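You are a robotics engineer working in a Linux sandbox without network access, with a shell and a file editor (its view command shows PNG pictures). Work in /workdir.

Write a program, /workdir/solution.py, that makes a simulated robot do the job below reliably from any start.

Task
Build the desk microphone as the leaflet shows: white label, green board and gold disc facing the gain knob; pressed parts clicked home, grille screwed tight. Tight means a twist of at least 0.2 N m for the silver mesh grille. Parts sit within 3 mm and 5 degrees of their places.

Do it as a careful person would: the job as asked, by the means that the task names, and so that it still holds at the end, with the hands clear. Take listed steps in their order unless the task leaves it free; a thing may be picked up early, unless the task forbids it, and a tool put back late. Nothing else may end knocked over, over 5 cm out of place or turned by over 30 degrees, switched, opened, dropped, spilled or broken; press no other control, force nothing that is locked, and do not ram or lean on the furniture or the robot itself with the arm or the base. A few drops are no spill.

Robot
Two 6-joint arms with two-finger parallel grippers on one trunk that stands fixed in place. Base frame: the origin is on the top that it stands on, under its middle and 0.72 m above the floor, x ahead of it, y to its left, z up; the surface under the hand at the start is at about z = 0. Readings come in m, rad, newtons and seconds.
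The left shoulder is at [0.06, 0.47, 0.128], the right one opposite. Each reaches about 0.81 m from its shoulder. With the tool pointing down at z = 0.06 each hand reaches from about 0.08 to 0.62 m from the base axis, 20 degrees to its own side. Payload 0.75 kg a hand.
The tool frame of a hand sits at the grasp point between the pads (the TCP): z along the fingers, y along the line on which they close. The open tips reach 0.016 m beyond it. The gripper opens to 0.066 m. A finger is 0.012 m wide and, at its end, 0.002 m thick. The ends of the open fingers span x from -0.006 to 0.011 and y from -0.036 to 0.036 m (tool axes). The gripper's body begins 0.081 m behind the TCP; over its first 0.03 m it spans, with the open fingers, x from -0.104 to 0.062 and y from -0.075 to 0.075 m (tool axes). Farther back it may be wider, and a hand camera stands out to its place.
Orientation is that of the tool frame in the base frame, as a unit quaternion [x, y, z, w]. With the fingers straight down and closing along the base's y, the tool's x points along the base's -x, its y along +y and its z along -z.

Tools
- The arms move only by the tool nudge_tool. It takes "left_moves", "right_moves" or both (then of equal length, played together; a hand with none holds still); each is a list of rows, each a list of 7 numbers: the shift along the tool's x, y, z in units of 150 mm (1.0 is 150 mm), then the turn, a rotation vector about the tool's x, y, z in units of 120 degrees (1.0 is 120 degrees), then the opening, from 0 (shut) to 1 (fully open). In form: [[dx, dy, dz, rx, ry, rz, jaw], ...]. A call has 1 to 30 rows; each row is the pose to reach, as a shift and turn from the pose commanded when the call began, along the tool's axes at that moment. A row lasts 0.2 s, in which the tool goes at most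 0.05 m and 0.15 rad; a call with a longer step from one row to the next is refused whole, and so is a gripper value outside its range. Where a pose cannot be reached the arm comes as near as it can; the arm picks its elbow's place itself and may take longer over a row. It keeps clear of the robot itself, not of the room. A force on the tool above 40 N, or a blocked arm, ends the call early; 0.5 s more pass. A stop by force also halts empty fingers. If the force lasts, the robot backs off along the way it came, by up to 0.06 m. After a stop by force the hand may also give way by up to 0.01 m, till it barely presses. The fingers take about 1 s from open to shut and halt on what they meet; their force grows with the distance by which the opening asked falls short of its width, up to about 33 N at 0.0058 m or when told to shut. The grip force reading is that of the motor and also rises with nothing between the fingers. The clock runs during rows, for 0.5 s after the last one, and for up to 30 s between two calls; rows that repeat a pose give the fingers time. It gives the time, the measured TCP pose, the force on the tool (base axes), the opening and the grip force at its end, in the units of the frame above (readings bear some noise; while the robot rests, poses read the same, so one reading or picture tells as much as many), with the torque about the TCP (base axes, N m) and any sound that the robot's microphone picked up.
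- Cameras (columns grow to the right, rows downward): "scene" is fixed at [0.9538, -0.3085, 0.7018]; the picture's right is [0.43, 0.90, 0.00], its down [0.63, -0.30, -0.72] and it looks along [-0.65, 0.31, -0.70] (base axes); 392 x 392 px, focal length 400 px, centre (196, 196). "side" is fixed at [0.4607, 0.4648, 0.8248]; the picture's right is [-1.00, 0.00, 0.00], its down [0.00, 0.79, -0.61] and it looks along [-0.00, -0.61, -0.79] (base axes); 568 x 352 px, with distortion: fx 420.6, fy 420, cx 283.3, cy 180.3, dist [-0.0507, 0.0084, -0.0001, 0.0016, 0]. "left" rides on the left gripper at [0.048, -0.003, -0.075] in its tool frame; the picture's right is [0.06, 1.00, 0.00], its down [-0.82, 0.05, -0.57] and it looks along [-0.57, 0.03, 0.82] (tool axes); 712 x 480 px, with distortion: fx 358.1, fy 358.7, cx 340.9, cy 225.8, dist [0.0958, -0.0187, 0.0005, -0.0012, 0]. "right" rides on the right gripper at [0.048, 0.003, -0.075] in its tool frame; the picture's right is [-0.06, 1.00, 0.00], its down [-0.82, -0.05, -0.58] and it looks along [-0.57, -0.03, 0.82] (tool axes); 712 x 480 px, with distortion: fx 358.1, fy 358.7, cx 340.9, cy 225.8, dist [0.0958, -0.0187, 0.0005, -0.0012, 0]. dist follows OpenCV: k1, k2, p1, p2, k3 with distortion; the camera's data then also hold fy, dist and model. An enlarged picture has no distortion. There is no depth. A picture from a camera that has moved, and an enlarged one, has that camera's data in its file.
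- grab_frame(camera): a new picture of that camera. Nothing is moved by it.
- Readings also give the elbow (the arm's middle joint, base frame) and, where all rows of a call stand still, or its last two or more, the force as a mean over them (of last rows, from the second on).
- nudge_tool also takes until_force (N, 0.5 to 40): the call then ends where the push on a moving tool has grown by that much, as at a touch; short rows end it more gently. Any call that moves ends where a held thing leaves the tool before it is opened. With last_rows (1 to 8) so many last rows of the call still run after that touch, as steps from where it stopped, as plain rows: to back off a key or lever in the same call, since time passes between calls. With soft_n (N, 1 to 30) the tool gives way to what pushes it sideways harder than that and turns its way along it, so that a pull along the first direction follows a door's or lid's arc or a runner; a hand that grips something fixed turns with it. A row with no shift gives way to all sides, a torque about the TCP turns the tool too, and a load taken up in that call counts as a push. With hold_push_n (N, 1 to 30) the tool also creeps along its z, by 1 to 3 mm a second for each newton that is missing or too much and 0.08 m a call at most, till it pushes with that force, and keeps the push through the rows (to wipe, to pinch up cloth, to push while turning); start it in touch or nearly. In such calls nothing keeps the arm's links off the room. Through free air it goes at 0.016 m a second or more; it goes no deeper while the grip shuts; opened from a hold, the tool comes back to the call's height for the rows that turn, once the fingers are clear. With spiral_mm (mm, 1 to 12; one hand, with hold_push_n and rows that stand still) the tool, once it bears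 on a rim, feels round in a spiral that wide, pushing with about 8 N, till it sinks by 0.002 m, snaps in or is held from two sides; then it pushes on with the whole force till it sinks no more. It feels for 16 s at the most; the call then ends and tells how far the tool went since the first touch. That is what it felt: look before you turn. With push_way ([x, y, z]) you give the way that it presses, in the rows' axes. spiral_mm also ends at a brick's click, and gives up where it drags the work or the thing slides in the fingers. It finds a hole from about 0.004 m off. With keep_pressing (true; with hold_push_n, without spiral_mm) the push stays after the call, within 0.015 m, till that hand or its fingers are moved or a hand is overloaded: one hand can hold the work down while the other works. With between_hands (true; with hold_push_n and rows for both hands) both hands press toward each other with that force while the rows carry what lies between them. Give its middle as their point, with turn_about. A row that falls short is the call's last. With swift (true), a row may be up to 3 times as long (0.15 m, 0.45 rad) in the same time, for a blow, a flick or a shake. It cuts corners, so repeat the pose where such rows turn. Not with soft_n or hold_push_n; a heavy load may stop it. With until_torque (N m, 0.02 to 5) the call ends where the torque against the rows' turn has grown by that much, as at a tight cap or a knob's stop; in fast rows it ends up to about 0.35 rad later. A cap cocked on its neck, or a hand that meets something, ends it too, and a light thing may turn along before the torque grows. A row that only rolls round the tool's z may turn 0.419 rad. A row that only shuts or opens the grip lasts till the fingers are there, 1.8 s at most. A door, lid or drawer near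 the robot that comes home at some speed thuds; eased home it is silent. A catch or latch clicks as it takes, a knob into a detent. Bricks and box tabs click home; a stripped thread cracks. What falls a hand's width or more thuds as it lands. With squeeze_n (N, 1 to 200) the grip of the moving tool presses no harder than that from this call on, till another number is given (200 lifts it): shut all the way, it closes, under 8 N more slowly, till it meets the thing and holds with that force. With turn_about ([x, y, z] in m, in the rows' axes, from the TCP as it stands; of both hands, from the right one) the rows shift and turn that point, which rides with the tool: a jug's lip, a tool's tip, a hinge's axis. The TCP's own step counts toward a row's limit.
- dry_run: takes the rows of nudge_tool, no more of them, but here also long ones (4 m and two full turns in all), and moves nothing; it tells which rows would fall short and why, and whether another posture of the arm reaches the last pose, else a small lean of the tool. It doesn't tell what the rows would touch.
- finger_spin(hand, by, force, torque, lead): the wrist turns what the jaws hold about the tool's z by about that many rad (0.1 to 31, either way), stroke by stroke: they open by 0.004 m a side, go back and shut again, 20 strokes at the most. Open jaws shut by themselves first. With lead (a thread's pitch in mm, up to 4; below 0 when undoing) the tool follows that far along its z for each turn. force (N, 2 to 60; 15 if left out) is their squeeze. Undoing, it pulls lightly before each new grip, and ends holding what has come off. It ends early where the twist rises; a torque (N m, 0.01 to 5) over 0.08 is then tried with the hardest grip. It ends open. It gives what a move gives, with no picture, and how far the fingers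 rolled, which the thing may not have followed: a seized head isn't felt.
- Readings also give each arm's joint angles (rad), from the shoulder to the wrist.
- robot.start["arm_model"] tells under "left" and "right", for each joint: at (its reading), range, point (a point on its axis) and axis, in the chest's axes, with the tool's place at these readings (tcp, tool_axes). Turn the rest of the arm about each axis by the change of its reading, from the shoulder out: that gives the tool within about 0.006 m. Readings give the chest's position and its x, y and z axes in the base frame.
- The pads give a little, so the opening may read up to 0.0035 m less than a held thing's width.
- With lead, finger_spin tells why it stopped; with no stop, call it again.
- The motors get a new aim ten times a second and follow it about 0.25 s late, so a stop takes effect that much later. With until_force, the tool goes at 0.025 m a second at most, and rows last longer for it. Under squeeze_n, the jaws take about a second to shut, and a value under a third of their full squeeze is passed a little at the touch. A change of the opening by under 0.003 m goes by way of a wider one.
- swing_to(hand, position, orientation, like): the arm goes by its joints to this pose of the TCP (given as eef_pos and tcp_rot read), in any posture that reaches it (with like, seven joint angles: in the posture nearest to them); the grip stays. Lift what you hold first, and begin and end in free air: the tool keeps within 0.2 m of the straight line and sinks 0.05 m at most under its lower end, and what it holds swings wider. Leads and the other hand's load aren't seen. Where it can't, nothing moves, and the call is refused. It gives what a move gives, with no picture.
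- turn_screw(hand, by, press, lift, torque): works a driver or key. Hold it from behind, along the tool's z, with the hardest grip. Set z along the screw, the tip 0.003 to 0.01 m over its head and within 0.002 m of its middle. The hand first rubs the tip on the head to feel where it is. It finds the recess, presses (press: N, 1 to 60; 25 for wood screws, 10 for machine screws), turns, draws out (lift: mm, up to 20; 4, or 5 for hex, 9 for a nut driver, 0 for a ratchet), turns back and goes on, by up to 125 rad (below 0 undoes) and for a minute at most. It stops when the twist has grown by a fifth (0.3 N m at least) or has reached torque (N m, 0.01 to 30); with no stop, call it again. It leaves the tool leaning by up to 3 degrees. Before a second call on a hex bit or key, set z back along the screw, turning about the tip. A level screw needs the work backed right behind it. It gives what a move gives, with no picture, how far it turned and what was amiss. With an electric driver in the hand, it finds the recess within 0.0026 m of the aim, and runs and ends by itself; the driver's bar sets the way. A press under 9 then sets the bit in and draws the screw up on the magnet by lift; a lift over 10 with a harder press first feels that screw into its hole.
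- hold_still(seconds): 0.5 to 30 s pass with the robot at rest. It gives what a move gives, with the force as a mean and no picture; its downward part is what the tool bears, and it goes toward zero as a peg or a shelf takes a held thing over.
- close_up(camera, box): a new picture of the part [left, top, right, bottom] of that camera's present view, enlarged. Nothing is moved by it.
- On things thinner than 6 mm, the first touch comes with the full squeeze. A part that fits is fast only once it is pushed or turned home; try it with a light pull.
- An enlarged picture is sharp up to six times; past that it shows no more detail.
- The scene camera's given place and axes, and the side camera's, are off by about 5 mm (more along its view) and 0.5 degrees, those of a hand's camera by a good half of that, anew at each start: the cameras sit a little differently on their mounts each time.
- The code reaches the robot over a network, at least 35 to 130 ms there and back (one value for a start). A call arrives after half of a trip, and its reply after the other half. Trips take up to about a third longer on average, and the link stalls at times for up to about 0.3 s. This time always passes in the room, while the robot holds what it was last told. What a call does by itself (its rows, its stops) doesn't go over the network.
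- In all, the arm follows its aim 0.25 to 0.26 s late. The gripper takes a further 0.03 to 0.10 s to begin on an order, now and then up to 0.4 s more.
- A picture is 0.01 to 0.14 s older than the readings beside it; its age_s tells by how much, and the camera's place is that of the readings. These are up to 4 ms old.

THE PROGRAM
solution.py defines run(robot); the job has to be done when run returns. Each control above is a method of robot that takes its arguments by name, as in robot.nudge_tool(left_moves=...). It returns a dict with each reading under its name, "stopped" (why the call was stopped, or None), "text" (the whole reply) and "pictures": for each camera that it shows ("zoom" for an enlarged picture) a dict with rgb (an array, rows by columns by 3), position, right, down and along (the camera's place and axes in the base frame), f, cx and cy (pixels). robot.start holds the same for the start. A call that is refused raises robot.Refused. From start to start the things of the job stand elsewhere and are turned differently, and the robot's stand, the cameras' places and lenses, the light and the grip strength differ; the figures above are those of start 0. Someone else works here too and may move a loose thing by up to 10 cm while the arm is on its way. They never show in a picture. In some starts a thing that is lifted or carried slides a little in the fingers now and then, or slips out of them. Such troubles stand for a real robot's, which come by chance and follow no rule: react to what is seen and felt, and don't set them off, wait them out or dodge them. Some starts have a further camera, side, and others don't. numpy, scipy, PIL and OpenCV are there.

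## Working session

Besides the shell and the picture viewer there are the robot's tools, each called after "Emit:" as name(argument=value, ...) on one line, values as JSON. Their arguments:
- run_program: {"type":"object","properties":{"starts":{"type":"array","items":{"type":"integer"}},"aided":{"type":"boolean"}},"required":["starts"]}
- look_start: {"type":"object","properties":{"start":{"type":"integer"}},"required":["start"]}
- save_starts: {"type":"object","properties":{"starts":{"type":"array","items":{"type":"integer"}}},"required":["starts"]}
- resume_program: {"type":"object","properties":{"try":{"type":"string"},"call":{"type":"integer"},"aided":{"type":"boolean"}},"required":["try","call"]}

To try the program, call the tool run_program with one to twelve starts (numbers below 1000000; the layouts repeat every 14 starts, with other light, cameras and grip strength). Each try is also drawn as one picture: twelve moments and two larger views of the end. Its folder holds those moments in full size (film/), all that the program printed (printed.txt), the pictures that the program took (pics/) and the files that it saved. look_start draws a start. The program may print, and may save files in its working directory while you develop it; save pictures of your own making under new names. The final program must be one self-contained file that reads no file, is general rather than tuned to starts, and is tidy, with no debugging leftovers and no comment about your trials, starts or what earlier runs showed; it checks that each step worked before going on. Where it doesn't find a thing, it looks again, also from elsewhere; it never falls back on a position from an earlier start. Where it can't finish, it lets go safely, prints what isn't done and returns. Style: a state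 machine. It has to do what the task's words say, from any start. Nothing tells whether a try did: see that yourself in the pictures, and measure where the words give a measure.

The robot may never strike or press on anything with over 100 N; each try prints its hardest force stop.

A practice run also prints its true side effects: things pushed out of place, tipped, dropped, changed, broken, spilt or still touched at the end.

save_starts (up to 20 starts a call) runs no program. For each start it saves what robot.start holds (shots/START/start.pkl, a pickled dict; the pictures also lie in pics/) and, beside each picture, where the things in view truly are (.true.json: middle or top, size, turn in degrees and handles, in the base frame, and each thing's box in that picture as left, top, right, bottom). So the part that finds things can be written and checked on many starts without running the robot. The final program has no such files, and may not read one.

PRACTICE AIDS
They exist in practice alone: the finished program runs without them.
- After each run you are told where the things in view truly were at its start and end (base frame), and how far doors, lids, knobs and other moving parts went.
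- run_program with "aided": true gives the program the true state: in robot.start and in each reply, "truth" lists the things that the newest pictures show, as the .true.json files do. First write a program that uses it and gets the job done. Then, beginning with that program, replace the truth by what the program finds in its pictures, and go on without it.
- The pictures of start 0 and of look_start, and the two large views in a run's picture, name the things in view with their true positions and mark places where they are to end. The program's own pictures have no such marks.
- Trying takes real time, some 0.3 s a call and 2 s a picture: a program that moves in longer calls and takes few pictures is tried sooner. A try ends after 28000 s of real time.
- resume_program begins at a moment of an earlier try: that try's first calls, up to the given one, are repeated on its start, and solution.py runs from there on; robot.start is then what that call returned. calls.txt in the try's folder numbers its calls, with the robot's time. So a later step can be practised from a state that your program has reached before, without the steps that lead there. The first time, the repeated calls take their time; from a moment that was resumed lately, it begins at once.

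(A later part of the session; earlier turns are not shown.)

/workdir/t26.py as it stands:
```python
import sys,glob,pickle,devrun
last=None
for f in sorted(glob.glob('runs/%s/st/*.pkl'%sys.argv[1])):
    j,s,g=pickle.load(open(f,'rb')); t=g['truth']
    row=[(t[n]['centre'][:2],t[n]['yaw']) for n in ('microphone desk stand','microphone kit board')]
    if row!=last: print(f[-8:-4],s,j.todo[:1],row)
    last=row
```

Emit:
run_program(starts=[20,24,23,15,12,5,17,21], aided=true)

```text
start 20: the program ran to its end; ended at 678 s after 460 calls; force stops 0; side effects: none; picture: runs/034_start20/film.png
truly, at the start (base frame, m): microphone desk stand middle [0.293, 0.001, 0.037], turned 44.0 degrees; blue body tube middle [0.18, -0.22, 0.032], turned 44.0 degrees; gold trim ring middle [0.449, 0.041, 0.012], turned 44.0 degrees; red foam windscreen middle [0.518, 0.107, 0.036], turned 44.0 degrees; orange gain knob middle [0.255, -0.147, 0.014], turned 44.0 degrees; black shock mount middle [0.179, -0.082, 0.023], turned 44.0 degrees; microphone chassis middle [0.11, -0.148, 0.056], turned 44.0 degrees; gold microphone capsule middle [0.38, 0.113, 0.027], turned 44.0 degrees; silver mesh grille middle [0.448, 0.179, 0.036], turned 44.0 degrees; leaflet middle [0.165, 0.273, 0.133], turned 38.0 degrees; microphone kit board middle [0.321, -0.028, 0.004], turned 44.0 degrees; folded purple t-shirt middle [0.502, 0.461, 0.031], turned 46.0 degrees; folded purple t-shirt middle [0.503, 0.453, 0.01], turned 44.0 degrees
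truly, at the end (base frame, m): microphone desk stand middle [0.294, 0.001, 0.037], turned 44.0 degrees; blue body tube middle [0.294, 0.002, 0.124], turned -175.0 degrees; gold trim ring middle [0.295, 0.002, 0.154], turned 44.0 degrees; red foam windscreen middle [0.294, 0.001, 0.198], turned 45.0 degrees; orange gain knob middle [0.322, -0.028, 0.032], turned -34.0 degrees; black shock mount middle [0.294, 0.001, 0.073], turned 43.0 degrees; microphone chassis middle [0.294, 0.001, 0.126], turned 43.0 degrees; gold microphone capsule middle [0.294, 0.001, 0.187], turned 44.0 degrees; silver mesh grille middle [0.294, 0.001, 0.188], turned -72.0 degrees; folded purple t-shirt middle [0.502, 0.461, 0.031], turned 46.0 degrees; teal t-shirt middle [0.341, 0.633, 0.028], its own corners (two of the hem, then the upper outer ends) [[0.296, 0.744, 0.002], [0.303, 0.589, 0.001], [0.302, 0.618, 0.017], [0.371, 0.717, 0.001]], the middle of its top edge [0.374, 0.568, 0.006], 21% lying open; folded purple t-shirt middle [0.503, 0.453, 0.01], turned 44.0 degrees; leaflet middle [0.165, 0.273, 0.133], turned 38.0 degrees
The gain knob is 1.5 mm beside and 1.2 mm above its place, and leans 1.5 degrees.
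The gain knob is in place.
Setback: the camera has lost the shock mount
Setback: the shock mount has shifted
The shock mount is 0.4 mm beside and 1.0 mm above its place, and leans 0.2 degrees.
The shock mount is in place.
The chassis is 0.1 mm beside and 0.3 mm above its place, and leans 0.2 degrees.
The chassis is in place.
The body tube is 0.5 mm beside and -0.0 mm above its place, and leans 0.1 degrees.
The body tube is in place.
The trim ring is 0.4 mm beside and 0.6 mm above its place, and leans 0.1 degrees.
The trim ring is in place.
The capsule is 0.6 mm beside and 0.1 mm above its place, and leans 0.3 degrees.
The capsule is in place.
The mesh grille is 1.2 mm beside and 2.2 mm above its place, and leans 0.5 degrees.
The twist reads 0.45 N m.
The mesh grille is 1.2 mm beside and -1.0 mm above its place, and leans 0.3 degrees.
The mesh grille is in place.
The foam windscreen is 0.7 mm beside and 0.3 mm above its place, and leans 0.4 degrees.
The foam windscreen is in place.
The microphone is built.
calls 460 sim 678 real 1225

start 24: the program ran to its end; ended at 675 s after 464 calls; force stops 0; side effects: none; picture: runs/034_start24/film.png
truly, at the start (base frame, m): microphone desk stand middle [0.295, 0.008, 0.037], turned 44.0 degrees; blue body tube middle [0.183, -0.214, 0.032], turned 44.0 degrees; gold trim ring middle [0.451, 0.048, 0.012], turned 44.0 degrees; red foam windscreen middle [0.519, 0.114, 0.036], turned 44.0 degrees; orange gain knob middle [0.258, -0.14, 0.014], turned 44.0 degrees; black shock mount middle [0.181, -0.076, 0.023], turned 44.0 degrees; microphone chassis middle [0.113, -0.142, 0.056], turned 44.0 degrees; gold microphone capsule middle [0.382, 0.12, 0.027], turned 44.0 degrees; silver mesh grille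 middle [0.45, 0.186, 0.036], turned 44.0 degrees; leaflet middle [0.165, 0.26, 0.133], turned 36.0 degrees; microphone kit board middle [0.323, -0.021, 0.004], turned 44.0 degrees; folded purple t-shirt middle [0.502, 0.461, 0.031], turned 46.0 degrees; folded purple t-shirt middle [0.503, 0.453, 0.01], turned 44.0 degrees
truly, at the end (base frame, m): microphone desk stand middle [0.294, 0.011, 0.037], turned 44.0 degrees; blue body tube middle [0.294, 0.011, 0.124], turned -157.0 degrees; gold trim ring middle [0.294, 0.01, 0.154], turned 32.0 degrees; red foam windscreen middle [0.294, 0.011, 0.198], turned 42.0 degrees; orange gain knob middle [0.321, -0.018, 0.032], turned -57.0 degrees; black shock mount middle [0.294, 0.011, 0.073], turned 44.0 degrees; microphone chassis middle [0.294, 0.011, 0.126], turned 44.0 degrees; gold microphone capsule middle [0.294, 0.011, 0.187], turned 39.0 degrees; silver mesh grille middle [0.294, 0.011, 0.188], turned -83.0 degrees; folded purple t-shirt middle [0.502, 0.461, 0.031], turned 46.0 degrees; teal t-shirt middle [0.341, 0.633, 0.028], its own corners (two of the hem, then the upper outer ends) [[0.296, 0.744, 0.002], [0.303, 0.589, 0.001], [0.302, 0.618, 0.017], [0.371, 0.717, 0.001]], the middle of its top edge [0.374, 0.568, 0.006], 21% lying open; folded purple t-shirt middle [0.503, 0.453, 0.01], turned 44.0 degrees; leaflet middle [0.165, 0.26, 0.133], turned 36.0 degrees
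The gain knob is 1.6 mm beside and 1.3 mm above its place, and leans 1.7 degrees.
The gain knob is in place.
The shock mount is 0.3 mm beside and 0.9 mm above its place, and leans 0.2 degrees.
The shock mount is in place.
The chassis is 0.0 mm beside and 0.2 mm above its place, and leans 0.3 degrees.
The chassis is in place.
The body tube is 0.8 mm beside and -0.0 mm above its place, and leans 0.1 degrees.
The body tube is in place.
The trim ring is 1.0 mm beside and 0.3 mm above its place, and leans 0.1 degrees.
The trim ring is in place.
The capsule is 0.4 mm beside and 0.4 mm above its place, and leans 0.8 degrees.
The capsule is in place.
The mesh grille is 0.8 mm beside and 1.8 mm above its place, and leans 0.9 degrees.
The twist reads 0.47 N m.
The mesh grille is 0.6 mm beside and -0.9 mm above its place, and leans 0.5 degrees.
The mesh grille is in place.
The foam windscreen is 0.5 mm beside and -0.4 mm above its place, and leans 0.7 degrees.
The foam windscreen is in place.
The microphone is built.
calls 464 sim 676 real 1251

start 23: the program ran to its end; ended at 648 s after 415 calls; force stops 0; side effects: none; picture: runs/034_start23/film.png
truly, at the start (base frame, m): microphone desk stand middle [0.298, 0.011, 0.037], turned 45.0 degrees; blue body tube middle [0.187, -0.211, 0.032], turned 45.0 degrees; gold trim ring middle [0.453, 0.053, 0.012], turned 45.0 degrees; red foam windscreen middle [0.521, 0.12, 0.036], turned 45.0 degrees; orange gain knob middle [0.262, -0.137, 0.014], turned 45.0 degrees; black shock mount middle [0.184, -0.073, 0.023], turned 45.0 degrees; microphone chassis middle [0.117, -0.14, 0.056], turned 45.0 degrees; gold microphone capsule middle [0.383, 0.124, 0.027], turned 45.0 degrees; silver mesh grille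 middle [0.45, 0.191, 0.036], turned 45.0 degrees; microphone kit board middle [0.326, -0.017, 0.004], turned 45.0 degrees; leaflet middle [0.171, 0.262, 0.133], turned 32.0 degrees; folded purple t-shirt middle [0.502, 0.461, 0.031], turned 46.0 degrees; folded purple t-shirt middle [0.503, 0.453, 0.01], turned 44.0 degrees
truly, at the end (base frame, m): microphone desk stand middle [0.297, 0.011, 0.037], turned 45.0 degrees; blue body tube middle [0.298, 0.011, 0.124], turned -155.0 degrees; gold trim ring middle [0.297, 0.011, 0.154], turned 45.0 degrees; red foam windscreen middle [0.298, 0.011, 0.198], turned -1.0 degrees; orange gain knob middle [0.325, -0.017, 0.032], turned -65.0 degrees; black shock mount middle [0.297, 0.011, 0.073], turned 45.0 degrees; microphone chassis middle [0.297, 0.011, 0.126], turned 46.0 degrees; gold microphone capsule middle [0.297, 0.011, 0.187], turned 48.0 degrees; silver mesh grille middle [0.297, 0.011, 0.188], turned -67.0 degrees; folded purple t-shirt middle [0.502, 0.461, 0.031], turned 46.0 degrees; teal t-shirt middle [0.341, 0.633, 0.028], its own corners (two of the hem, then the upper outer ends) [[0.296, 0.744, 0.002], [0.303, 0.59, 0.001], [0.302, 0.618, 0.017], [0.371, 0.717, 0.001]], the middle of its top edge [0.373, 0.569, 0.006], 21% lying open; folded purple t-shirt middle [0.503, 0.453, 0.01], turned 44.0 degrees; leaflet middle [0.171, 0.262, 0.133], turned 32.0 degrees
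The gain knob is 1.5 mm beside and 1.0 mm above its place, and leans 1.5 degrees.
The gain knob is in place.
The shock mount is 0.3 mm beside and 1.0 mm above its place, and leans 0.2 degrees.
The shock mount is in place.
The chassis is 0.1 mm beside and 0.3 mm above its place, and leans 0.2 degrees.
The chassis is in place.
The body tube is 0.7 mm beside and 0.0 mm above its place, and leans 0.2 degrees.
The body tube is in place.
The trim ring is 0.6 mm beside and 0.5 mm above its place, and leans 0.0 degrees.
The trim ring is in place.
The capsule is 0.6 mm beside and 0.4 mm above its place, and leans 0.5 degrees.
The capsule is in place.
The mesh grille is 0.7 mm beside and 2.8 mm above its place, and leans 0.7 degrees.
The twist reads 0.45 N m.
The mesh grille is 1.1 mm beside and -0.7 mm above its place, and leans 0.2 degrees.
The mesh grille is in place.
The foam windscreen is 0.3 mm beside and 0.7 mm above its place, and leans 0.7 degrees.
The foam windscreen is in place.
The microphone is built.
calls 415 sim 648 real 1201

start 15: the program ran to its end; ended at 679 s after 447 calls; force stops 0; side effects: none; picture: runs/034_start15/film.png
truly, at the start (base frame, m): microphone desk stand middle [0.366, 0.064, 0.037], turned 46.0 degrees; blue body tube middle [0.26, -0.16, 0.032], turned 46.0 degrees; gold trim ring middle [0.521, 0.108, 0.012], turned 46.0 degrees; red foam windscreen middle [0.588, 0.176, 0.036], turned 46.0 degrees; orange gain knob middle [0.333, -0.085, 0.014], turned 46.0 degrees; black shock mount middle [0.254, -0.022, 0.023], turned 46.0 degrees; microphone chassis middle [0.188, -0.09, 0.056], turned 46.0 degrees; gold microphone capsule middle [0.45, 0.178, 0.027], turned 46.0 degrees; silver mesh grille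 middle [0.516, 0.246, 0.036], turned 46.0 degrees; leaflet middle [0.181, 0.3, 0.133], turned 46.0 degrees; microphone kit board middle [0.395, 0.036, 0.004], turned 46.0 degrees
truly, at the end (base frame, m): microphone desk stand middle [0.366, 0.063, 0.037], turned 45.0 degrees; blue body tube middle [0.366, 0.063, 0.124], turned 166.0 degrees; gold trim ring middle [0.366, 0.063, 0.154], turned -1.0 degrees; red foam windscreen middle [0.366, 0.063, 0.198], turned 35.0 degrees; orange gain knob middle [0.395, 0.035, 0.032], turned 2.0 degrees; black shock mount middle [0.366, 0.063, 0.073], turned 45.0 degrees; microphone chassis middle [0.366, 0.063, 0.126], turned 46.0 degrees; gold microphone capsule middle [0.366, 0.063, 0.187], turned 45.0 degrees; silver mesh grille middle [0.366, 0.063, 0.188], turned -72.0 degrees; leaflet middle [0.183, 0.297, 0.133], turned 46.0 degrees; folded purple t-shirt middle [0.573, 0.532, 0.031], turned 46.0 degrees; folded purple t-shirt middle [0.574, 0.523, 0.01], turned 44.0 degrees
The gain knob is 1.5 mm beside and 0.5 mm above its place, and leans 1.7 degrees.
The gain knob is in place.
The shock mount is 0.5 mm beside and 0.9 mm above its place, and leans 0.1 degrees.
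The shock mount is in place.
Setback: the chassis isn't in the fingers
The chassis is 0.0 mm beside and 0.3 mm above its place, and leans 0.1 degrees.
The chassis is in place.
The body tube is 0.6 mm beside and -0.0 mm above its place, and leans 0.2 degrees.
The body tube is in place.
Setback: the trim ring doesn't slide down
The trim ring is 0.3 mm beside and 2.2 mm above its place, and leans 2.5 degrees.
The trim ring is in place.
The capsule is 1.3 mm beside and -0.1 mm above its place, and leans 0.5 degrees.
The capsule is in place.
The mesh grille is 0.9 mm beside and 2.8 mm above its place, and leans 0.2 degrees.
The twist reads 0.48 N m.
The mesh grille is 0.9 mm beside and -0.5 mm above its place, and leans 0.3 degrees.
The mesh grille is in place.
The foam windscreen is 0.1 mm beside and 0.6 mm above its place, and leans 0.2 degrees.
The foam windscreen is in place.
The microphone is built.
calls 447 sim 679 real 1253

start 12: the program ran to its end; ended at 627 s after 418 calls; force stops 0; side effects: none; picture: runs/034_start12/film.png
truly, at the start (base frame, m): microphone desk stand middle [0.369, -0.064, 0.037], turned 134.0 degrees; blue body tube middle [0.59, -0.177, 0.032], turned 134.0 degrees; gold trim ring middle [0.329, 0.093, 0.012], turned 134.0 degrees; red foam windscreen middle [0.263, 0.161, 0.036], turned 134.0 degrees; orange gain knob middle [0.517, -0.101, 0.014], turned 134.0 degrees; black shock mount middle [0.452, -0.178, 0.023], turned 134.0 degrees; microphone chassis middle [0.519, -0.246, 0.056], turned 134.0 degrees; gold microphone capsule middle [0.258, 0.023, 0.027], turned 134.0 degrees; silver mesh grille middle [0.191, 0.091, 0.036], turned 134.0 degrees; leaflet middle [0.147, -0.26, 0.133], turned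 137.0 degrees; microphone kit board middle [0.398, -0.036, 0.004], turned 134.0 degrees; orange t-shirt middle [0.573, -0.514, 0.028], its own corners (two of the hem, then the upper outer ends) [[0.684, -0.469, 0.002], [0.53, -0.476, 0.001], [0.558, -0.475, 0.017], [0.657, -0.544, 0.001]], the middle of its top edge [0.509, -0.546, 0.006], 21% lying open
truly, at the end (base frame, m): microphone desk stand middle [0.369, -0.068, 0.037], turned 130.0 degrees; blue body tube middle [0.369, -0.067, 0.124], turned 156.0 degrees; gold trim ring middle [0.369, -0.067, 0.154], turned -133.0 degrees; red foam windscreen middle [0.369, -0.068, 0.198], turned 0.0 degrees; orange gain knob middle [0.399, -0.042, 0.032], turned -136.0 degrees; black shock mount middle [0.369, -0.068, 0.073], turned 130.0 degrees; microphone chassis middle [0.369, -0.068, 0.126], turned 130.0 degrees; gold microphone capsule middle [0.369, -0.068, 0.187], turned 130.0 degrees; silver mesh grille middle [0.369, -0.068, 0.188], turned 66.0 degrees; orange t-shirt middle [0.573, -0.514, 0.028], its own corners (two of the hem, then the upper outer ends) [[0.684, -0.469, 0.002], [0.53, -0.476, 0.001], [0.558, -0.475, 0.017], [0.657, -0.544, 0.001]], the middle of its top edge [0.509, -0.546, 0.006], 21% lying open; leaflet middle [0.147, -0.26, 0.133], turned 137.0 degrees
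The gain knob is 0.8 mm beside and 1.1 mm above its place, and leans 0.9 degrees.
The gain knob is in place.
The shock mount is 0.3 mm beside and 0.9 mm above its place, and leans 0.2 degrees.
The shock mount is in place.
The chassis is 0.1 mm beside and 0.2 mm above its place, and leans 0.1 degrees.
The chassis is in place.
Setback: the body tube has slid in the fingers
The body tube is 0.7 mm beside and -0.1 mm above its place, and leans 0.0 degrees.
The body tube is in place.
The trim ring is 0.6 mm beside and -0.1 mm above its place, and leans 0.1 degrees.
The trim ring is in place.
The capsule is 0.3 mm beside and 0.7 mm above its place, and leans 1.3 degrees.
The capsule is in place.
The mesh grille is 0.7 mm beside and 2.1 mm above its place, and leans 0.6 degrees.
The twist reads 0.49 N m.
The mesh grille is 0.9 mm beside and -1.2 mm above its place, and leans 0.5 degrees.
The mesh grille is in place.
The foam windscreen is 0.9 mm beside and 0.8 mm above its place, and leans 1.1 degrees.
The foam windscreen is in place.
The microphone is built.
calls 418 sim 627 real 1148

start 5: the program ran to its end; ended at 659 s after 436 calls; force stops 0; side effects: none; picture: runs/034_start5/film.png
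truly, at the start (base frame, m): microphone desk stand middle [0.352, -0.055, 0.037], turned 134.0 degrees; blue body tube middle [0.573, -0.167, 0.032], turned 134.0 degrees; gold trim ring middle [0.312, 0.101, 0.012], turned 134.0 degrees; red foam windscreen middle [0.245, 0.169, 0.036], turned 134.0 degrees; orange gain knob middle [0.5, -0.092, 0.014], turned 134.0 degrees; black shock mount middle [0.436, -0.169, 0.023], turned 134.0 degrees; microphone chassis middle [0.502, -0.237, 0.056], turned 134.0 degrees; gold microphone capsule middle [0.24, 0.031, 0.027], turned 134.0 degrees; silver mesh grille middle [0.174, 0.099, 0.036], turned 134.0 degrees; leaflet middle [0.199, -0.311, 0.133], turned 147.0 degrees; microphone kit board middle [0.381, -0.027, 0.004], turned 134.0 degrees; orange t-shirt middle [0.573, -0.514, 0.028], its own corners (two of the hem, then the upper outer ends) [[0.684, -0.469, 0.002], [0.53, -0.476, 0.001], [0.558, -0.475, 0.017], [0.657, -0.544, 0.001]], the middle of its top edge [0.509, -0.546, 0.006], 21% lying open
truly, at the end (base frame, m): microphone desk stand middle [0.351, -0.059, 0.037], turned 131.0 degrees; blue body tube middle [0.352, -0.058, 0.124], turned 110.0 degrees; gold trim ring middle [0.351, -0.059, 0.154], turned -129.0 degrees; red foam windscreen middle [0.351, -0.059, 0.198], turned -88.0 degrees; orange gain knob middle [0.381, -0.032, 0.032], turned -137.0 degrees; black shock mount middle [0.351, -0.059, 0.073], turned 134.0 degrees; microphone chassis middle [0.351, -0.059, 0.126], turned 132.0 degrees; gold microphone capsule middle [0.351, -0.059, 0.187], turned 131.0 degrees; silver mesh grille middle [0.351, -0.059, 0.188], turned 57.0 degrees; leaflet middle [0.199, -0.311, 0.133],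 turned 147.0 degrees; orange t-shirt middle [0.573, -0.514, 0.028], its own corners (two of the hem, then the upper outer ends) [[0.684, -0.469, 0.002], [0.53, -0.476, 0.001], [0.558, -0.475, 0.017], [0.657, -0.544, 0.001]], the middle of its top edge [0.509, -0.546, 0.006], 21% lying open
The gain knob is 1.5 mm beside and 1.5 mm above its place, and leans 1.7 degrees.
The gain knob is in place.
The shock mount is 0.3 mm beside and 0.9 mm above its place, and leans 0.1 degrees.
The shock mount is in place.
The chassis is 0.0 mm beside and 0.6 mm above its place, and leans 0.3 degrees.
The chassis is in place.
The body tube is 0.9 mm beside and -0.1 mm above its place, and leans 0.1 degrees.
The body tube is in place.
The trim ring is 0.5 mm beside and 0.1 mm above its place, and leans 0.1 degrees.
The trim ring is in place.
The capsule is 0.7 mm beside and -0.3 mm above its place, and leans 0.2 degrees.
The capsule is in place.
The mesh grille is 0.5 mm beside and 2.9 mm above its place, and leans 0.4 degrees.
The twist reads 0.44 N m.
The mesh grille is 0.8 mm beside and -0.4 mm above its place, and leans 0.6 degrees.
The mesh grille is in place.
The foam windscreen is 0.4 mm beside and 0.7 mm above its place, and leans 0.8 degrees.
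The foam windscreen is in place.
The microphone is built.
calls 436 sim 658 real 1217

start 17: the program ran to its end; ended at 632 s after 401 calls; force stops 0; side effects: none; picture: runs/034_start17/film.png
truly, at the start (base frame, m): microphone desk stand middle [0.368, -0.073, 0.037], turned 132.0 degrees; blue body tube middle [0.585, -0.194, 0.032], turned 132.0 degrees; gold trim ring middle [0.333, 0.084, 0.012], turned 132.0 degrees; red foam windscreen middle [0.269, 0.155, 0.036], turned 132.0 degrees; orange gain knob middle [0.514, -0.116, 0.014], turned 132.0 degrees; black shock mount middle [0.447, -0.19, 0.023], turned 132.0 degrees; microphone chassis middle [0.511, -0.261, 0.056], turned 132.0 degrees; gold microphone capsule middle [0.259, 0.017, 0.027], turned 132.0 degrees; silver mesh grille middle [0.195, 0.087, 0.036], turned 132.0 degrees; leaflet middle [0.166, -0.277, 0.133], turned 144.0 degrees; microphone kit board middle [0.397, -0.046, 0.004], turned 132.0 degrees
truly, at the end (base frame, m): microphone desk stand middle [0.367, -0.074, 0.037], turned 132.0 degrees; blue body tube middle [0.367, -0.074, 0.124], turned 150.0 degrees; gold trim ring middle [0.366, -0.074, 0.154], turned -129.0 degrees; red foam windscreen middle [0.367, -0.075, 0.198], turned 0.0 degrees; orange gain knob middle [0.397, -0.048, 0.032], turned -135.0 degrees; black shock mount middle [0.367, -0.074, 0.073], turned 133.0 degrees; microphone chassis middle [0.367, -0.074, 0.126], turned 132.0 degrees; gold microphone capsule middle [0.367, -0.074, 0.187], turned 133.0 degrees; silver mesh grille middle [0.367, -0.074, 0.188], turned 69.0 degrees; orange t-shirt middle [0.573, -0.514, 0.028], its own corners (two of the hem, then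 the upper outer ends) [[0.684, -0.469, 0.002], [0.53, -0.476, 0.001], [0.558, -0.475, 0.017], [0.657, -0.544, 0.001]], the middle of its top edge [0.509, -0.546, 0.006], 21% lying open; leaflet middle [0.166, -0.277, 0.133], turned 144.0 degrees
The gain knob is 1.3 mm beside and 1.1 mm above its place, and leans 1.5 degrees.
The gain knob is in place.
The shock mount is 0.3 mm beside and 0.9 mm above its place, and leans 0.1 degrees.
The shock mount is in place.
The chassis is 0.1 mm beside and 0.5 mm above its place, and leans 0.2 degrees.
The chassis is in place.
The body tube is 0.7 mm beside and -0.2 mm above its place, and leans 0.2 degrees.
The body tube is in place.
The trim ring is 0.6 mm beside and -0.1 mm above its place, and leans 0.2 degrees.
The trim ring is in place.
The capsule is 1.0 mm beside and 0.4 mm above its place, and leans 0.7 degrees.
The capsule is in place.
The mesh grille is 0.5 mm beside and 3.1 mm above its place, and leans 0.4 degrees.
The twist reads 0.47 N m.
The mesh grille is 1.0 mm beside and -0.3 mm above its place, and leans 0.5 degrees.
The mesh grille is in place.
The foam windscreen is 0.6 mm beside and 0.7 mm above its place, and leans 1.0 degrees.
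The foam windscreen is in place.
The microphone is built.
calls 401 sim 632 real 1139

start 21: the program ran to its end; ended at 632 s after 434 calls; force stops 0; side effects: none; picture: runs/034_start21/film.png
truly, at the start (base frame, m): microphone desk stand middle [0.374, -0.068, 0.037], turned 134.0 degrees; blue body tube middle [0.595, -0.181, 0.032], turned 134.0 degrees; gold trim ring middle [0.334, 0.088, 0.012], turned 134.0 degrees; red foam windscreen middle [0.268, 0.156, 0.036], turned 134.0 degrees; orange gain knob middle [0.522, -0.106, 0.014], turned 134.0 degrees; black shock mount middle [0.457, -0.183, 0.023], turned 134.0 degrees; microphone chassis middle [0.523, -0.251, 0.056], turned 134.0 degrees; gold microphone capsule middle [0.262, 0.018, 0.027], turned 134.0 degrees; silver mesh grille middle [0.196, 0.087, 0.036], turned 134.0 degrees; leaflet middle [0.187, -0.265, 0.133], turned 138.0 degrees; microphone kit board middle [0.402, -0.04, 0.004], turned 134.0 degrees
truly, at the end (base frame, m): microphone desk stand middle [0.372, -0.07, 0.037], turned 133.0 degrees; blue body tube middle [0.371, -0.071, 0.124], turned 153.0 degrees; gold trim ring middle [0.372, -0.07, 0.154], turned -127.0 degrees; red foam windscreen middle [0.372, -0.07, 0.198], turned 5.0 degrees; orange gain knob middle [0.401, -0.043, 0.032], turned -118.0 degrees; black shock mount middle [0.372, -0.07, 0.073], turned 133.0 degrees; microphone chassis middle [0.372, -0.07, 0.126], turned 133.0 degrees; gold microphone capsule middle [0.372, -0.07, 0.187], turned 135.0 degrees; silver mesh grille middle [0.372, -0.07, 0.188], turned 69.0 degrees; leaflet middle [0.187, -0.265, 0.133], turned 138.0 degrees; orange t-shirt middle [0.573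, -0.514, 0.028], its own corners (two of the hem, then the upper outer ends) [[0.684, -0.469, 0.002], [0.53, -0.476, 0.001], [0.558, -0.475, 0.017], [0.657, -0.544, 0.001]], the middle of its top edge [0.509, -0.546, 0.006], 21% lying open
Setback: the camera has lost the gain knob
Setback: the gain knob isn't where it was
The gain knob is 0.4 mm beside and 0.2 mm above its place, and leans 0.7 degrees.
The gain knob is in place.
The shock mount is 0.6 mm beside and 0.9 mm above its place, and leans 0.1 degrees.
The shock mount is in place.
The chassis is 0.2 mm beside and 0.1 mm above its place, and leans 0.2 degrees.
The chassis is in place.
The body tube is 0.5 mm beside and -0.2 mm above its place, and leans 0.2 degrees.
The body tube is in place.
The trim ring is 0.9 mm beside and 0.2 mm above its place, and leans 0.5 degrees.
The trim ring is in place.
The capsule is 0.5 mm beside and 0.2 mm above its place, and leans 0.6 degrees.
The capsule is in place.
The mesh grille is 1.0 mm beside and 2.0 mm above its place, and leans 0.7 degrees.
The twist reads 0.52 N m.
The mesh grille is 1.0 mm beside and -1.6 mm above its place, and leans 0.5 degrees.
The mesh grille is in place.
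The foam windscreen is 0.7 mm beside and 0.0 mm above its place, and leans 0.7 degrees.
The foam windscreen is in place.
The microphone is built.
calls 434 sim 632 real 1158
```

```bash
cd /workdir; mkdir -p bak/v3 && cp vision.py parts.py search.py arm.py bench.py job.py bak/v3/; grep -n "chassis\|ring" runs/034_start15/log.txt | head -60; awk '/STATE approach \[.chassis/,/STATE advance \[.chassis/' runs/034_start15/log.txt | cut -c1-190
```

```text
90:100 t129 STATE choose ['chassis'] left [0.366, 0.064, 0.037] 46.0
91:100 t129 STATE approach ['chassis'] left
93:103 t138 STATE grasp ['chassis'] left
97:  SETBACK the chassis isn't in the fingers
98:116 t154 STATE recover ['chassis'] left
100:119 t158 STATE choose ['chassis'] left [0.366, 0.064, 0.037] 46.0
101:119 t158 STATE search ['chassis'] left
103:134 t165 STATE choose ['chassis'] left [0.366, 0.064, 0.037] 46.0
104:134 t165 STATE approach ['chassis'] left
106:137 t178 STATE grasp ['chassis'] left
112:146 t188 STATE carry ['chassis'] left
118:151 t196 STATE align ['chassis'] left
122:156 t200 STATE enter ['chassis'] left
126:158 t203 STATE press ['chassis'] left
134:162 t207 STATE release ['chassis'] left
135:165 t213 STATE inspect ['chassis'] left
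139:168 t216 STATE advance ['chassis'] left
187:208 t276 STATE choose ['ring'] right [0.366, 0.063, 0.037] 46.0
188:209 t283 STATE approach ['ring'] left
190:211 t289 STATE grasp ['ring'] left
202:222 t302 STATE carry ['ring'] left
208:227 t310 STATE align ['ring'] left
212:232 t316 STATE enter ['ring'] left
216:234 t318 STATE align ['ring'] left
223:240 t325 STATE enter ['ring'] left
227:242 t327 STATE press ['ring'] left
232:  SETBACK the trim ring doesn't slide down
233:244 t330 STATE recover ['ring'] left
234:244 t330 STATE release ['ring'] left
235:247 t335 STATE inspect ['ring'] left
240:250 t338 STATE advance ['ring'] left
327:      TRUTH 336 gold trim ring [0.367, 0.063, 0.164] -> [0.366, 0.063, 0.154] yaw -1.0 -1.0 tilt 0
100 t129 STATE approach ['chassis'] left
    103 discover s0.60 n587 d 0.3 3.7 -0.3 -0.0 0.0 0.5
103 t138 STATE grasp ['chassis'] left
    105 follow_up s0.57 n689 d 0.2 0.1 0.1 0.0 0.0 0.1
    107 follow_up s0.59 n695 d -0.1 0.0 -0.0 0.0 -0.0 0.1
    114 follow_up s0.61 n742 d 0.3 0.0 0.1 0.0 0.0 0.1
  SETBACK the chassis isn't in the fingers
116 t154 STATE recover ['chassis'] left
      SAID 117 stopped in row 1 (left hand): the held thing left the tool; the commanded pose is now the measured one
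119 t158 STATE choose ['chassis'] left [0.366, 0.064, 0.037] 46.0
119 t158 STATE search ['chassis'] left
    134 identify s0.51 n385 d 4.2 -1.3 -0.0 0.0 0.1 2.8
134 t165 STATE choose ['chassis'] left [0.366, 0.064, 0.037] 46.0
134 t165 STATE approach ['chassis'] left
    137 discover s0.60 n594 d 0.2 2.9 -0.3 -0.0 0.0 1.1
137 t178 STATE grasp ['chassis'] left
    139 follow_up s0.58 n709 d 0.5 -0.2 0.4 0.0 -0.0 0.1
    141 follow_up s0.59 n704 d 0.1 0.2 -0.1 0.0 0.0 -0.0
    143 follow_up s0.62 n710 d 0.1 0.0 0.2 0.0 0.0 0.1
    146 refit_held s0.62 n688 d -0.2 1.9 0.0 0.1 0.5 -0.2
    146 refit_held s0.63 n684 d -0.2 1.9 0.0 0.1 0.5 -0.3
146 t188 STATE carry ['chassis'] left
    148 refit_held s0.57 n695 d 0.0 0.0 -0.0 -0.0 -0.0 -1.4
    149 discover s0.69 n637 d -0.4 -1.4 1.8 -0.2 0.2 -0.5
    151 refit_held s0.59 n690 d -0.0 -0.0 -0.0 -0.0 0.0 -0.2
    151 measure s0.80 n69 d 0.2 0.2 -0.2 0.2 -0.1 -0.0
  REL 1.4 -0.5 15.1 -0.8 0.3 0.3 c0 F [ 2. -0. -1.] w 0.039 true z 15 xy [ 1. -0.] tilt 1
151 t196 STATE align ['chassis'] left
    156 refit_held s0.59 n693 d 0.0 0.0 -0.0 0.0 0.0 -0.1
    156 measure s0.81 n53 d 0.0 -0.2 -0.0 0.1 -0.0 -0.0
  REL -0.4 -1.3 19.4 -1.1 0.2 -0.4 c0 F [ 1. -1. -0.] w 0.039 true z 19 xy [-1. -1.] tilt 1
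156 t200 STATE enter ['chassis'] left
    158 refit_held s0.59 n699 d 0.0 0.0 0.0 0.0 -0.0 0.0
    158 measure s0.78 n101 d -0.1 0.3 -0.1 -0.0 0.0 0.0
  REL -0.8 0.7 7.5 0.4 0.1 -0.4 c0 F [-4.  6.  0.] w 0.039 true z 8 xy [-1. -1.] tilt 1
158 t203 STATE press ['chassis'] left
    160 refit_held s0.56 n699 d -0.0 0.1 0.0 0.1 0.0 0.1
    160 measure s0.79 n130 d 0.1 -0.1 -0.1 -0.1 0.0 0.0
  REL -0.3 0.1 0.6 1.1 -0.2 -0.2 c0 F [-6.  8. -0.] w 0.039 true z -0 xy [-0. -1.] tilt 1
      SAID 161 heard: snap
    162 refit_held s0.56 n711 d 0.7 -1.2 0.1 -0.9 -0.5 -0.1
    162 measure s0.79 n139 d -0.1 -0.0 -0.1 -0.0 0.0 0.0
  REL -0.1 -0.2 -0.2 -0.2 0.2 -0.4 c0 F [ 5. -6. 13.] w 0.039 true z -0 xy [0. 0.] tilt 0
162 t207 STATE release ['chassis'] left
165 t213 STATE inspect ['chassis'] left
    167 discover s0.67 n421 d 0.2 -0.4 -0.1 -0.1 0.0 0.0
    168 sight_on_stand s0.72 n276 d 0.0 0.0 -0.2 0.0 -0.0 -0.0
    168 sight_on_stand s0.61 n586 d 0.0 -0.0 0.3 -0.1 0.0 0.9
168 t216 STATE advance ['chassis'] left
```

```bash
cd /workdir && awk '/STATE approach \[.capsule/,/STATE advance \[.capsule/' runs/034_start24/log.txt | cut -c1-190; grep -h "TRUTH" runs/034_start24/log.txt | cut -c1-200
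```

```text
256 t324 STATE approach ['capsule'] left
    258 discover s0.77 n237 d 1.7 0.7 1.2 -0.2 -0.1 0.5
258 t329 STATE grasp ['capsule'] left
    260 follow_up s0.73 n327 d -0.1 -0.1 0.1 -0.1 0.0 -0.1
    262 follow_up s0.71 n327 d 0.0 0.0 -0.2 -0.1 -0.1 0.0
    265 follow_up s0.72 n328 d 0.1 -0.2 0.1 -0.0 -0.1 0.0
    268 refit_held s0.69 n266 d 0.7 -0.8 0.0 -0.1 -0.1 -0.1
    268 refit_held s0.69 n265 d 0.7 -0.8 0.0 -0.1 -0.1 -0.1
268 t339 STATE carry ['capsule'] left
    270 refit_held s0.70 n264 d 0.0 -0.0 -0.1 0.1 0.1 0.0
    271 discover s0.52 n637 d -0.0 0.5 -0.6 0.3 0.1 -0.1
    273 refit_held s0.74 n206 d 0.0 -0.0 0.0 -0.1 -0.1 -0.0
    273 measure s0.52 n422 d -0.8 -0.2 1.0 0.1 0.1 -1.0
  REL 1.7 -0.6 10.9 -0.7 0.1 1.4 c0 F [-1.  2. -3.] w 0.0285 true z 11 xy [ 2. -1.] tilt 0
273 t346 STATE align ['capsule'] left
    275 refit_held s0.72 n206 d -0.0 -0.0 -0.0 0.0 0.1 -0.1
    275 measure s0.52 n431 d 0.1 0.1 0.1 0.0 0.0 -1.7
  REL -0.8 0.1 12.9 -0.6 0.4 1.7 c0 F [ 2. -4.  1.] w 0.0285 true z 13 xy [-1. -0.] tilt 0
    277 refit_held s0.75 n206 d 0.0 -0.0 -0.0 -0.1 -0.0 -0.0
    277 measure s0.53 n447 d 0.2 -0.2 -0.0 -0.0 -0.0 -0.2
  REL 0.0 1.6 12.6 -0.2 -0.1 0.1 c0 F [ 2. -3.  0.] w 0.0285 true z 12 xy [-0.  1.] tilt 1
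    282 refit_held s0.75 n206 d 0.0 0.0 -0.0 0.1 0.0 0.0
    282 measure s0.53 n463 d 0.0 0.2 0.1 0.0 -0.0 0.0
  REL 0.7 2.8 12.4 0.1 -0.3 0.1 c0 F [-4. 10. -5.] w 0.0285 true z 12 xy [1. 2.] tilt 1
    287 refit_held s0.74 n205 d -0.0 -0.0 0.0 -0.1 -0.0 0.0
    287 measure s0.53 n437 d -0.1 -0.1 -0.4 -0.0 0.0 -1.1
  REL -0.1 0.9 13.3 -0.5 -0.1 1.2 c0 F [-1.  4. -2.] w 0.0285 true z 13 xy [-1.  1.] tilt 1
287 t360 STATE enter ['capsule'] left
    289 refit_held s0.75 n203 d -0.0 0.0 0.0 -0.0 0.0 0.1
    289 measure s0.50 n459 d 0.1 0.1 0.2 0.0 -0.0 0.0
  REL 0.0 -0.5 5.7 0.1 -0.2 1.5 c0 F [-4.  9.  0.] w 0.0285 true z 5 xy [-1. -1.] tilt 1
289 t362 STATE align ['capsule'] left
    291 refit_held s0.73 n205 d 0.0 0.0 -0.0 0.1 0.0 -0.1
    291 measure s0.52 n420 d 0.0 0.1 0.0 -0.0 -0.0 -1.1
  REL 2.9 0.2 13.8 -0.7 0.2 1.3 c1 F [ 0.  1. -1.] w 0.0285 true z 14 xy [3. 0.] tilt 0
    296 refit_held s0.74 n203 d 0.0 -0.0 0.0 -0.1 -0.0 -0.0
    296 measure s0.54 n428 d 0.0 -0.1 -0.0 0.0 -0.0 -0.4
  REL -0.3 1.0 14.0 -0.6 0.7 0.1 c1 F [ 2. -4.  0.] w 0.0285 true z 14 xy [-1.  1.] tilt 0
296 t369 STATE enter ['capsule'] left
    298 refit_held s0.75 n207 d -0.0 -0.0 0.0 -0.0 0.1 -0.0
    298 measure s0.51 n469 d -0.2 0.1 0.0 -0.0 -0.0 0.0
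  REL -0.6 1.2 6.7 0.4 0.5 0.2 c1 F [-3.  7. -1.] w 0.0285 true z 6 xy [-1.  1.] tilt 1
    300 refit_held s0.75 n204 d 0.0 0.0 -0.0 0.0 -0.0 0.0
    300 measure s0.51 n468 d 0.1 -0.0 -0.2 0.0 -0.0 -0.0
  REL -0.0 0.5 6.0 0.3 0.4 0.3 c1 F [1. 0. 6.] w 0.0285 true z 6 xy [0. 0.] tilt 1
    302 refit_held s0.74 n198 d 0.0 -0.0 0.0 -0.1 -0.2 0.0
    302 measure s0.50 n470 d -0.2 0.1 0.2 -0.0 -0.0 -0.0
  REL 0.4 0.3 1.5 0.5 0.0 0.4 c1 F [ 1. -2.  8.] w 0.0285 true z 1 xy [0. 0.] tilt 1
302 t377 STATE press ['capsule'] left
      SAID 303 heard: snap
    304 refit_held s0.78 n172 d 0.2 -0.3 -0.1 -0.5 -0.1 -0.0
    304 measure s0.50 n469 d 0.2 -0.3 -0.2 0.1 0.1 0.0
  REL 0.3 0.2 0.3 -0.2 0.4 0.4 c1 F [ 3. -4. 16.] w 0.0285 true z 0 xy [0. 0.] tilt 0
304 t379 STATE release ['capsule'] left
307 t385 STATE inspect ['capsule'] left
    309 discover s0.51 n864 d -0.0 -0.6 -0.2 0.1 0.1 -0.0
    310 sight_on_stand s0.52 n485 d -0.6 0.2 1.1 0.1 -0.0 -0.0
    310 sight_on_stand s0.76 n204 d 0.2 0.3 0.4 -0.8 -0.2 -4.6
310 t387 STATE advance ['capsule'] left
```

```bash
cd /workdir && sed -n 187,241p runs/034_start15/log.txt | cut -c1-170; python3 t26.py 034 2>&1 | cut -c1-260; ls runs/034_start15/o | grep jpg | sed -n '/^02[2-5]/p' | tr '\n' ' '
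```

```text
208 t276 STATE choose ['ring'] right [0.366, 0.063, 0.037] 46.0
209 t283 STATE approach ['ring'] left
    211 discover s0.63 n497 d 0.0 -1.1 -0.3 0.2 0.2 -0.1
211 t289 STATE grasp ['ring'] left
    213 follow_up s0.65 n644 d 0.2 -0.1 -0.1 -0.0 -0.0 0.0
      SAID 214 the left upper arm leant on something, up to 5 N
    215 follow_up s0.65 n674 d 0.3 -0.2 0.2 -0.0 -0.0 0.0
      SAID 216 the left upper arm leant on something, up to 11 N
      SAID 217 the left upper arm leant on something, up to 18 N
      SAID 218 the left upper arm leant on something, up to 18 N
    219 follow_up s0.67 n710 d -0.2 0.2 -0.2 0.0 0.0 -0.0
      SAID 220 the left upper arm leant on something, up to 20 N
      SAID 221 the left upper arm leant on something, up to 20 N
    222 refit_held s0.73 n682 d -0.1 0.3 -0.1 0.2 0.1 -0.0
    222 refit_held s0.73 n682 d -0.1 0.3 -0.1 0.2 0.1 -0.1
222 t302 STATE carry ['ring'] left
    224 refit_held s0.79 n682 d -0.0 0.0 0.0 0.0 0.0 -0.0
    225 discover s0.58 n624 d 1.3 0.3 -0.4 0.1 0.1 -1.2
    227 refit_held s0.75 n552 d 0.0 -0.0 -0.0 -0.1 0.1 -0.0
    227 measure s0.62 n284 d -0.3 0.3 0.0 -0.5 0.0 1.0
  REL -1.8 -1.7 27.8 -0.9 -0.3 0.0 c0 F [ 1. -2.  3.] w 0.048 true z 27 xy [-1. -1.] tilt 1
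227 t310 STATE align ['ring'] left
    232 refit_held s0.74 n556 d 0.0 0.0 -0.0 0.0 -0.1 -0.0
    232 measure s0.57 n301 d -0.0 0.1 0.0 -0.2 0.0 0.1
  REL 0.2 0.4 24.1 -0.2 -0.2 0.0 c0 F [-1.  1. -1.] w 0.0478 true z 24 xy [1. 1.] tilt 0
232 t316 STATE enter ['ring'] left
    234 refit_held s0.76 n508 d -0.3 0.2 0.0 2.4 2.0 -0.0
    234 measure s0.53 n300 d 0.1 -0.3 -0.0 0.1 0.0 0.1
  REL -0.4 -0.5 16.5 3.2 -0.5 0.0 c0 F [ 2. -0.  6.] w 0.048 true z 14 xy [-0. -1.] tilt 3
234 t318 STATE align ['ring'] left
    236 refit_held s0.77 n548 d -0.3 0.3 0.0 2.8 2.3 -0.0
    236 measure s0.61 n282 d -0.0 0.3 0.1 -0.2 -0.2 0.0
  REL -0.1 0.5 25.5 3.2 -0.4 0.0 c1 F [ 1. -1. -2.] w 0.048 true z 23 xy [0. 0.] tilt 3
    240 refit_held s0.74 n518 d -0.0 0.0 0.0 0.0 0.0 -0.0
    240 measure s0.63 n262 d -0.1 -0.1 -0.1 -0.2 -0.1 0.0
  REL -0.1 -0.4 22.5 -0.3 0.2 0.0 c1 F [-2.  1. -1.] w 0.048 true z 22 xy [ 1. -1.] tilt 1
240 t325 STATE enter ['ring'] left
    242 refit_held s0.75 n434 d -0.4 0.5 0.0 4.4 3.7 -0.1
    242 measure s0.61 n270 d 0.2 -0.1 -0.1 -0.1 -0.1 -0.0
  REL -0.1 -0.2 14.8 6.5 -0.2 0.0 c1 F [-4.  4.  0.] w 0.048 true z 11 xy [-0. -1.] tilt 6
242 t327 STATE press ['ring'] left
    244 refit_held s0.16 n394 d -0.1 0.0 -0.1 -0.8 -0.6 0.0
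    244 refit_held s0.70 n360 d -1.1 1.2 0.1 10.4 9.2 -0.1
    244 measure s0.58 n259 d 0.3 -0.0 0.1 0.0 -0.0 -0.0
  REL 0.2 0.7 10.3 12.3 -1.2 0.0 c1 F [ 2. -2.  3.] w 0.0478 true z 3 xy [ 1. -1.] tilt 12
  SETBACK the trim ring doesn't slide down
244 t330 STATE recover ['ring'] left
244 t330 STATE release ['ring'] left
247 t335 STATE inspect ['ring'] left
    249 discover s0.61 n677 d -0.1 0.1 -0.1 0.1 0.1 0.5
    250 sight_on_stand s0.61 n509 d 0.1 -0.1 -0.1 -0.0 -0.0 0.0
    250 sight_on_stand s0.34 n288 d 0.3 -0.1 2.2 -1.4 -2.0 0.0
    250 sight_on_stand s0.31 n272 d 0.4 0.1 -8.2 -0.7 -2.0 0.0
250 t338 STATE advance ['ring'] left
250 t338 STATE choose ['capsule'] left [0.366, 0.063, 0.037] 46.0
0222_113_refit_held.jpg 0222_114_refit_held.jpg 0224_115_refit_held.jpg 0225_116_discover.jpg 0227_117_refit_held.jpg 0227_118_measure.jpg 0232_119_refit_held.jpg 0232_120_measure.jpg 0234_121_refit_held.jpg 0234_122_measure.jpg 0236_123_refit_held.jpg 0236_124_measure.jpg 0240_125_refit_held.jpg 0240_126_measure.jpg 0242_127_refit_held.jpg 0242_128_measure.jpg 0244_129_refit_held.jpg 0244_130_refit_held.jpg 0244_131_measure.jpg 0249_132_discover.jpg 0250_133_sight_on_stand.jpg 0250_134_sight_on_stand.jpg 0250_135_sight_on_stand.jpg 0252_136_discover.jpg 0254_137_follow_up.jpg 0256_138_follow_up.jpg 
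```

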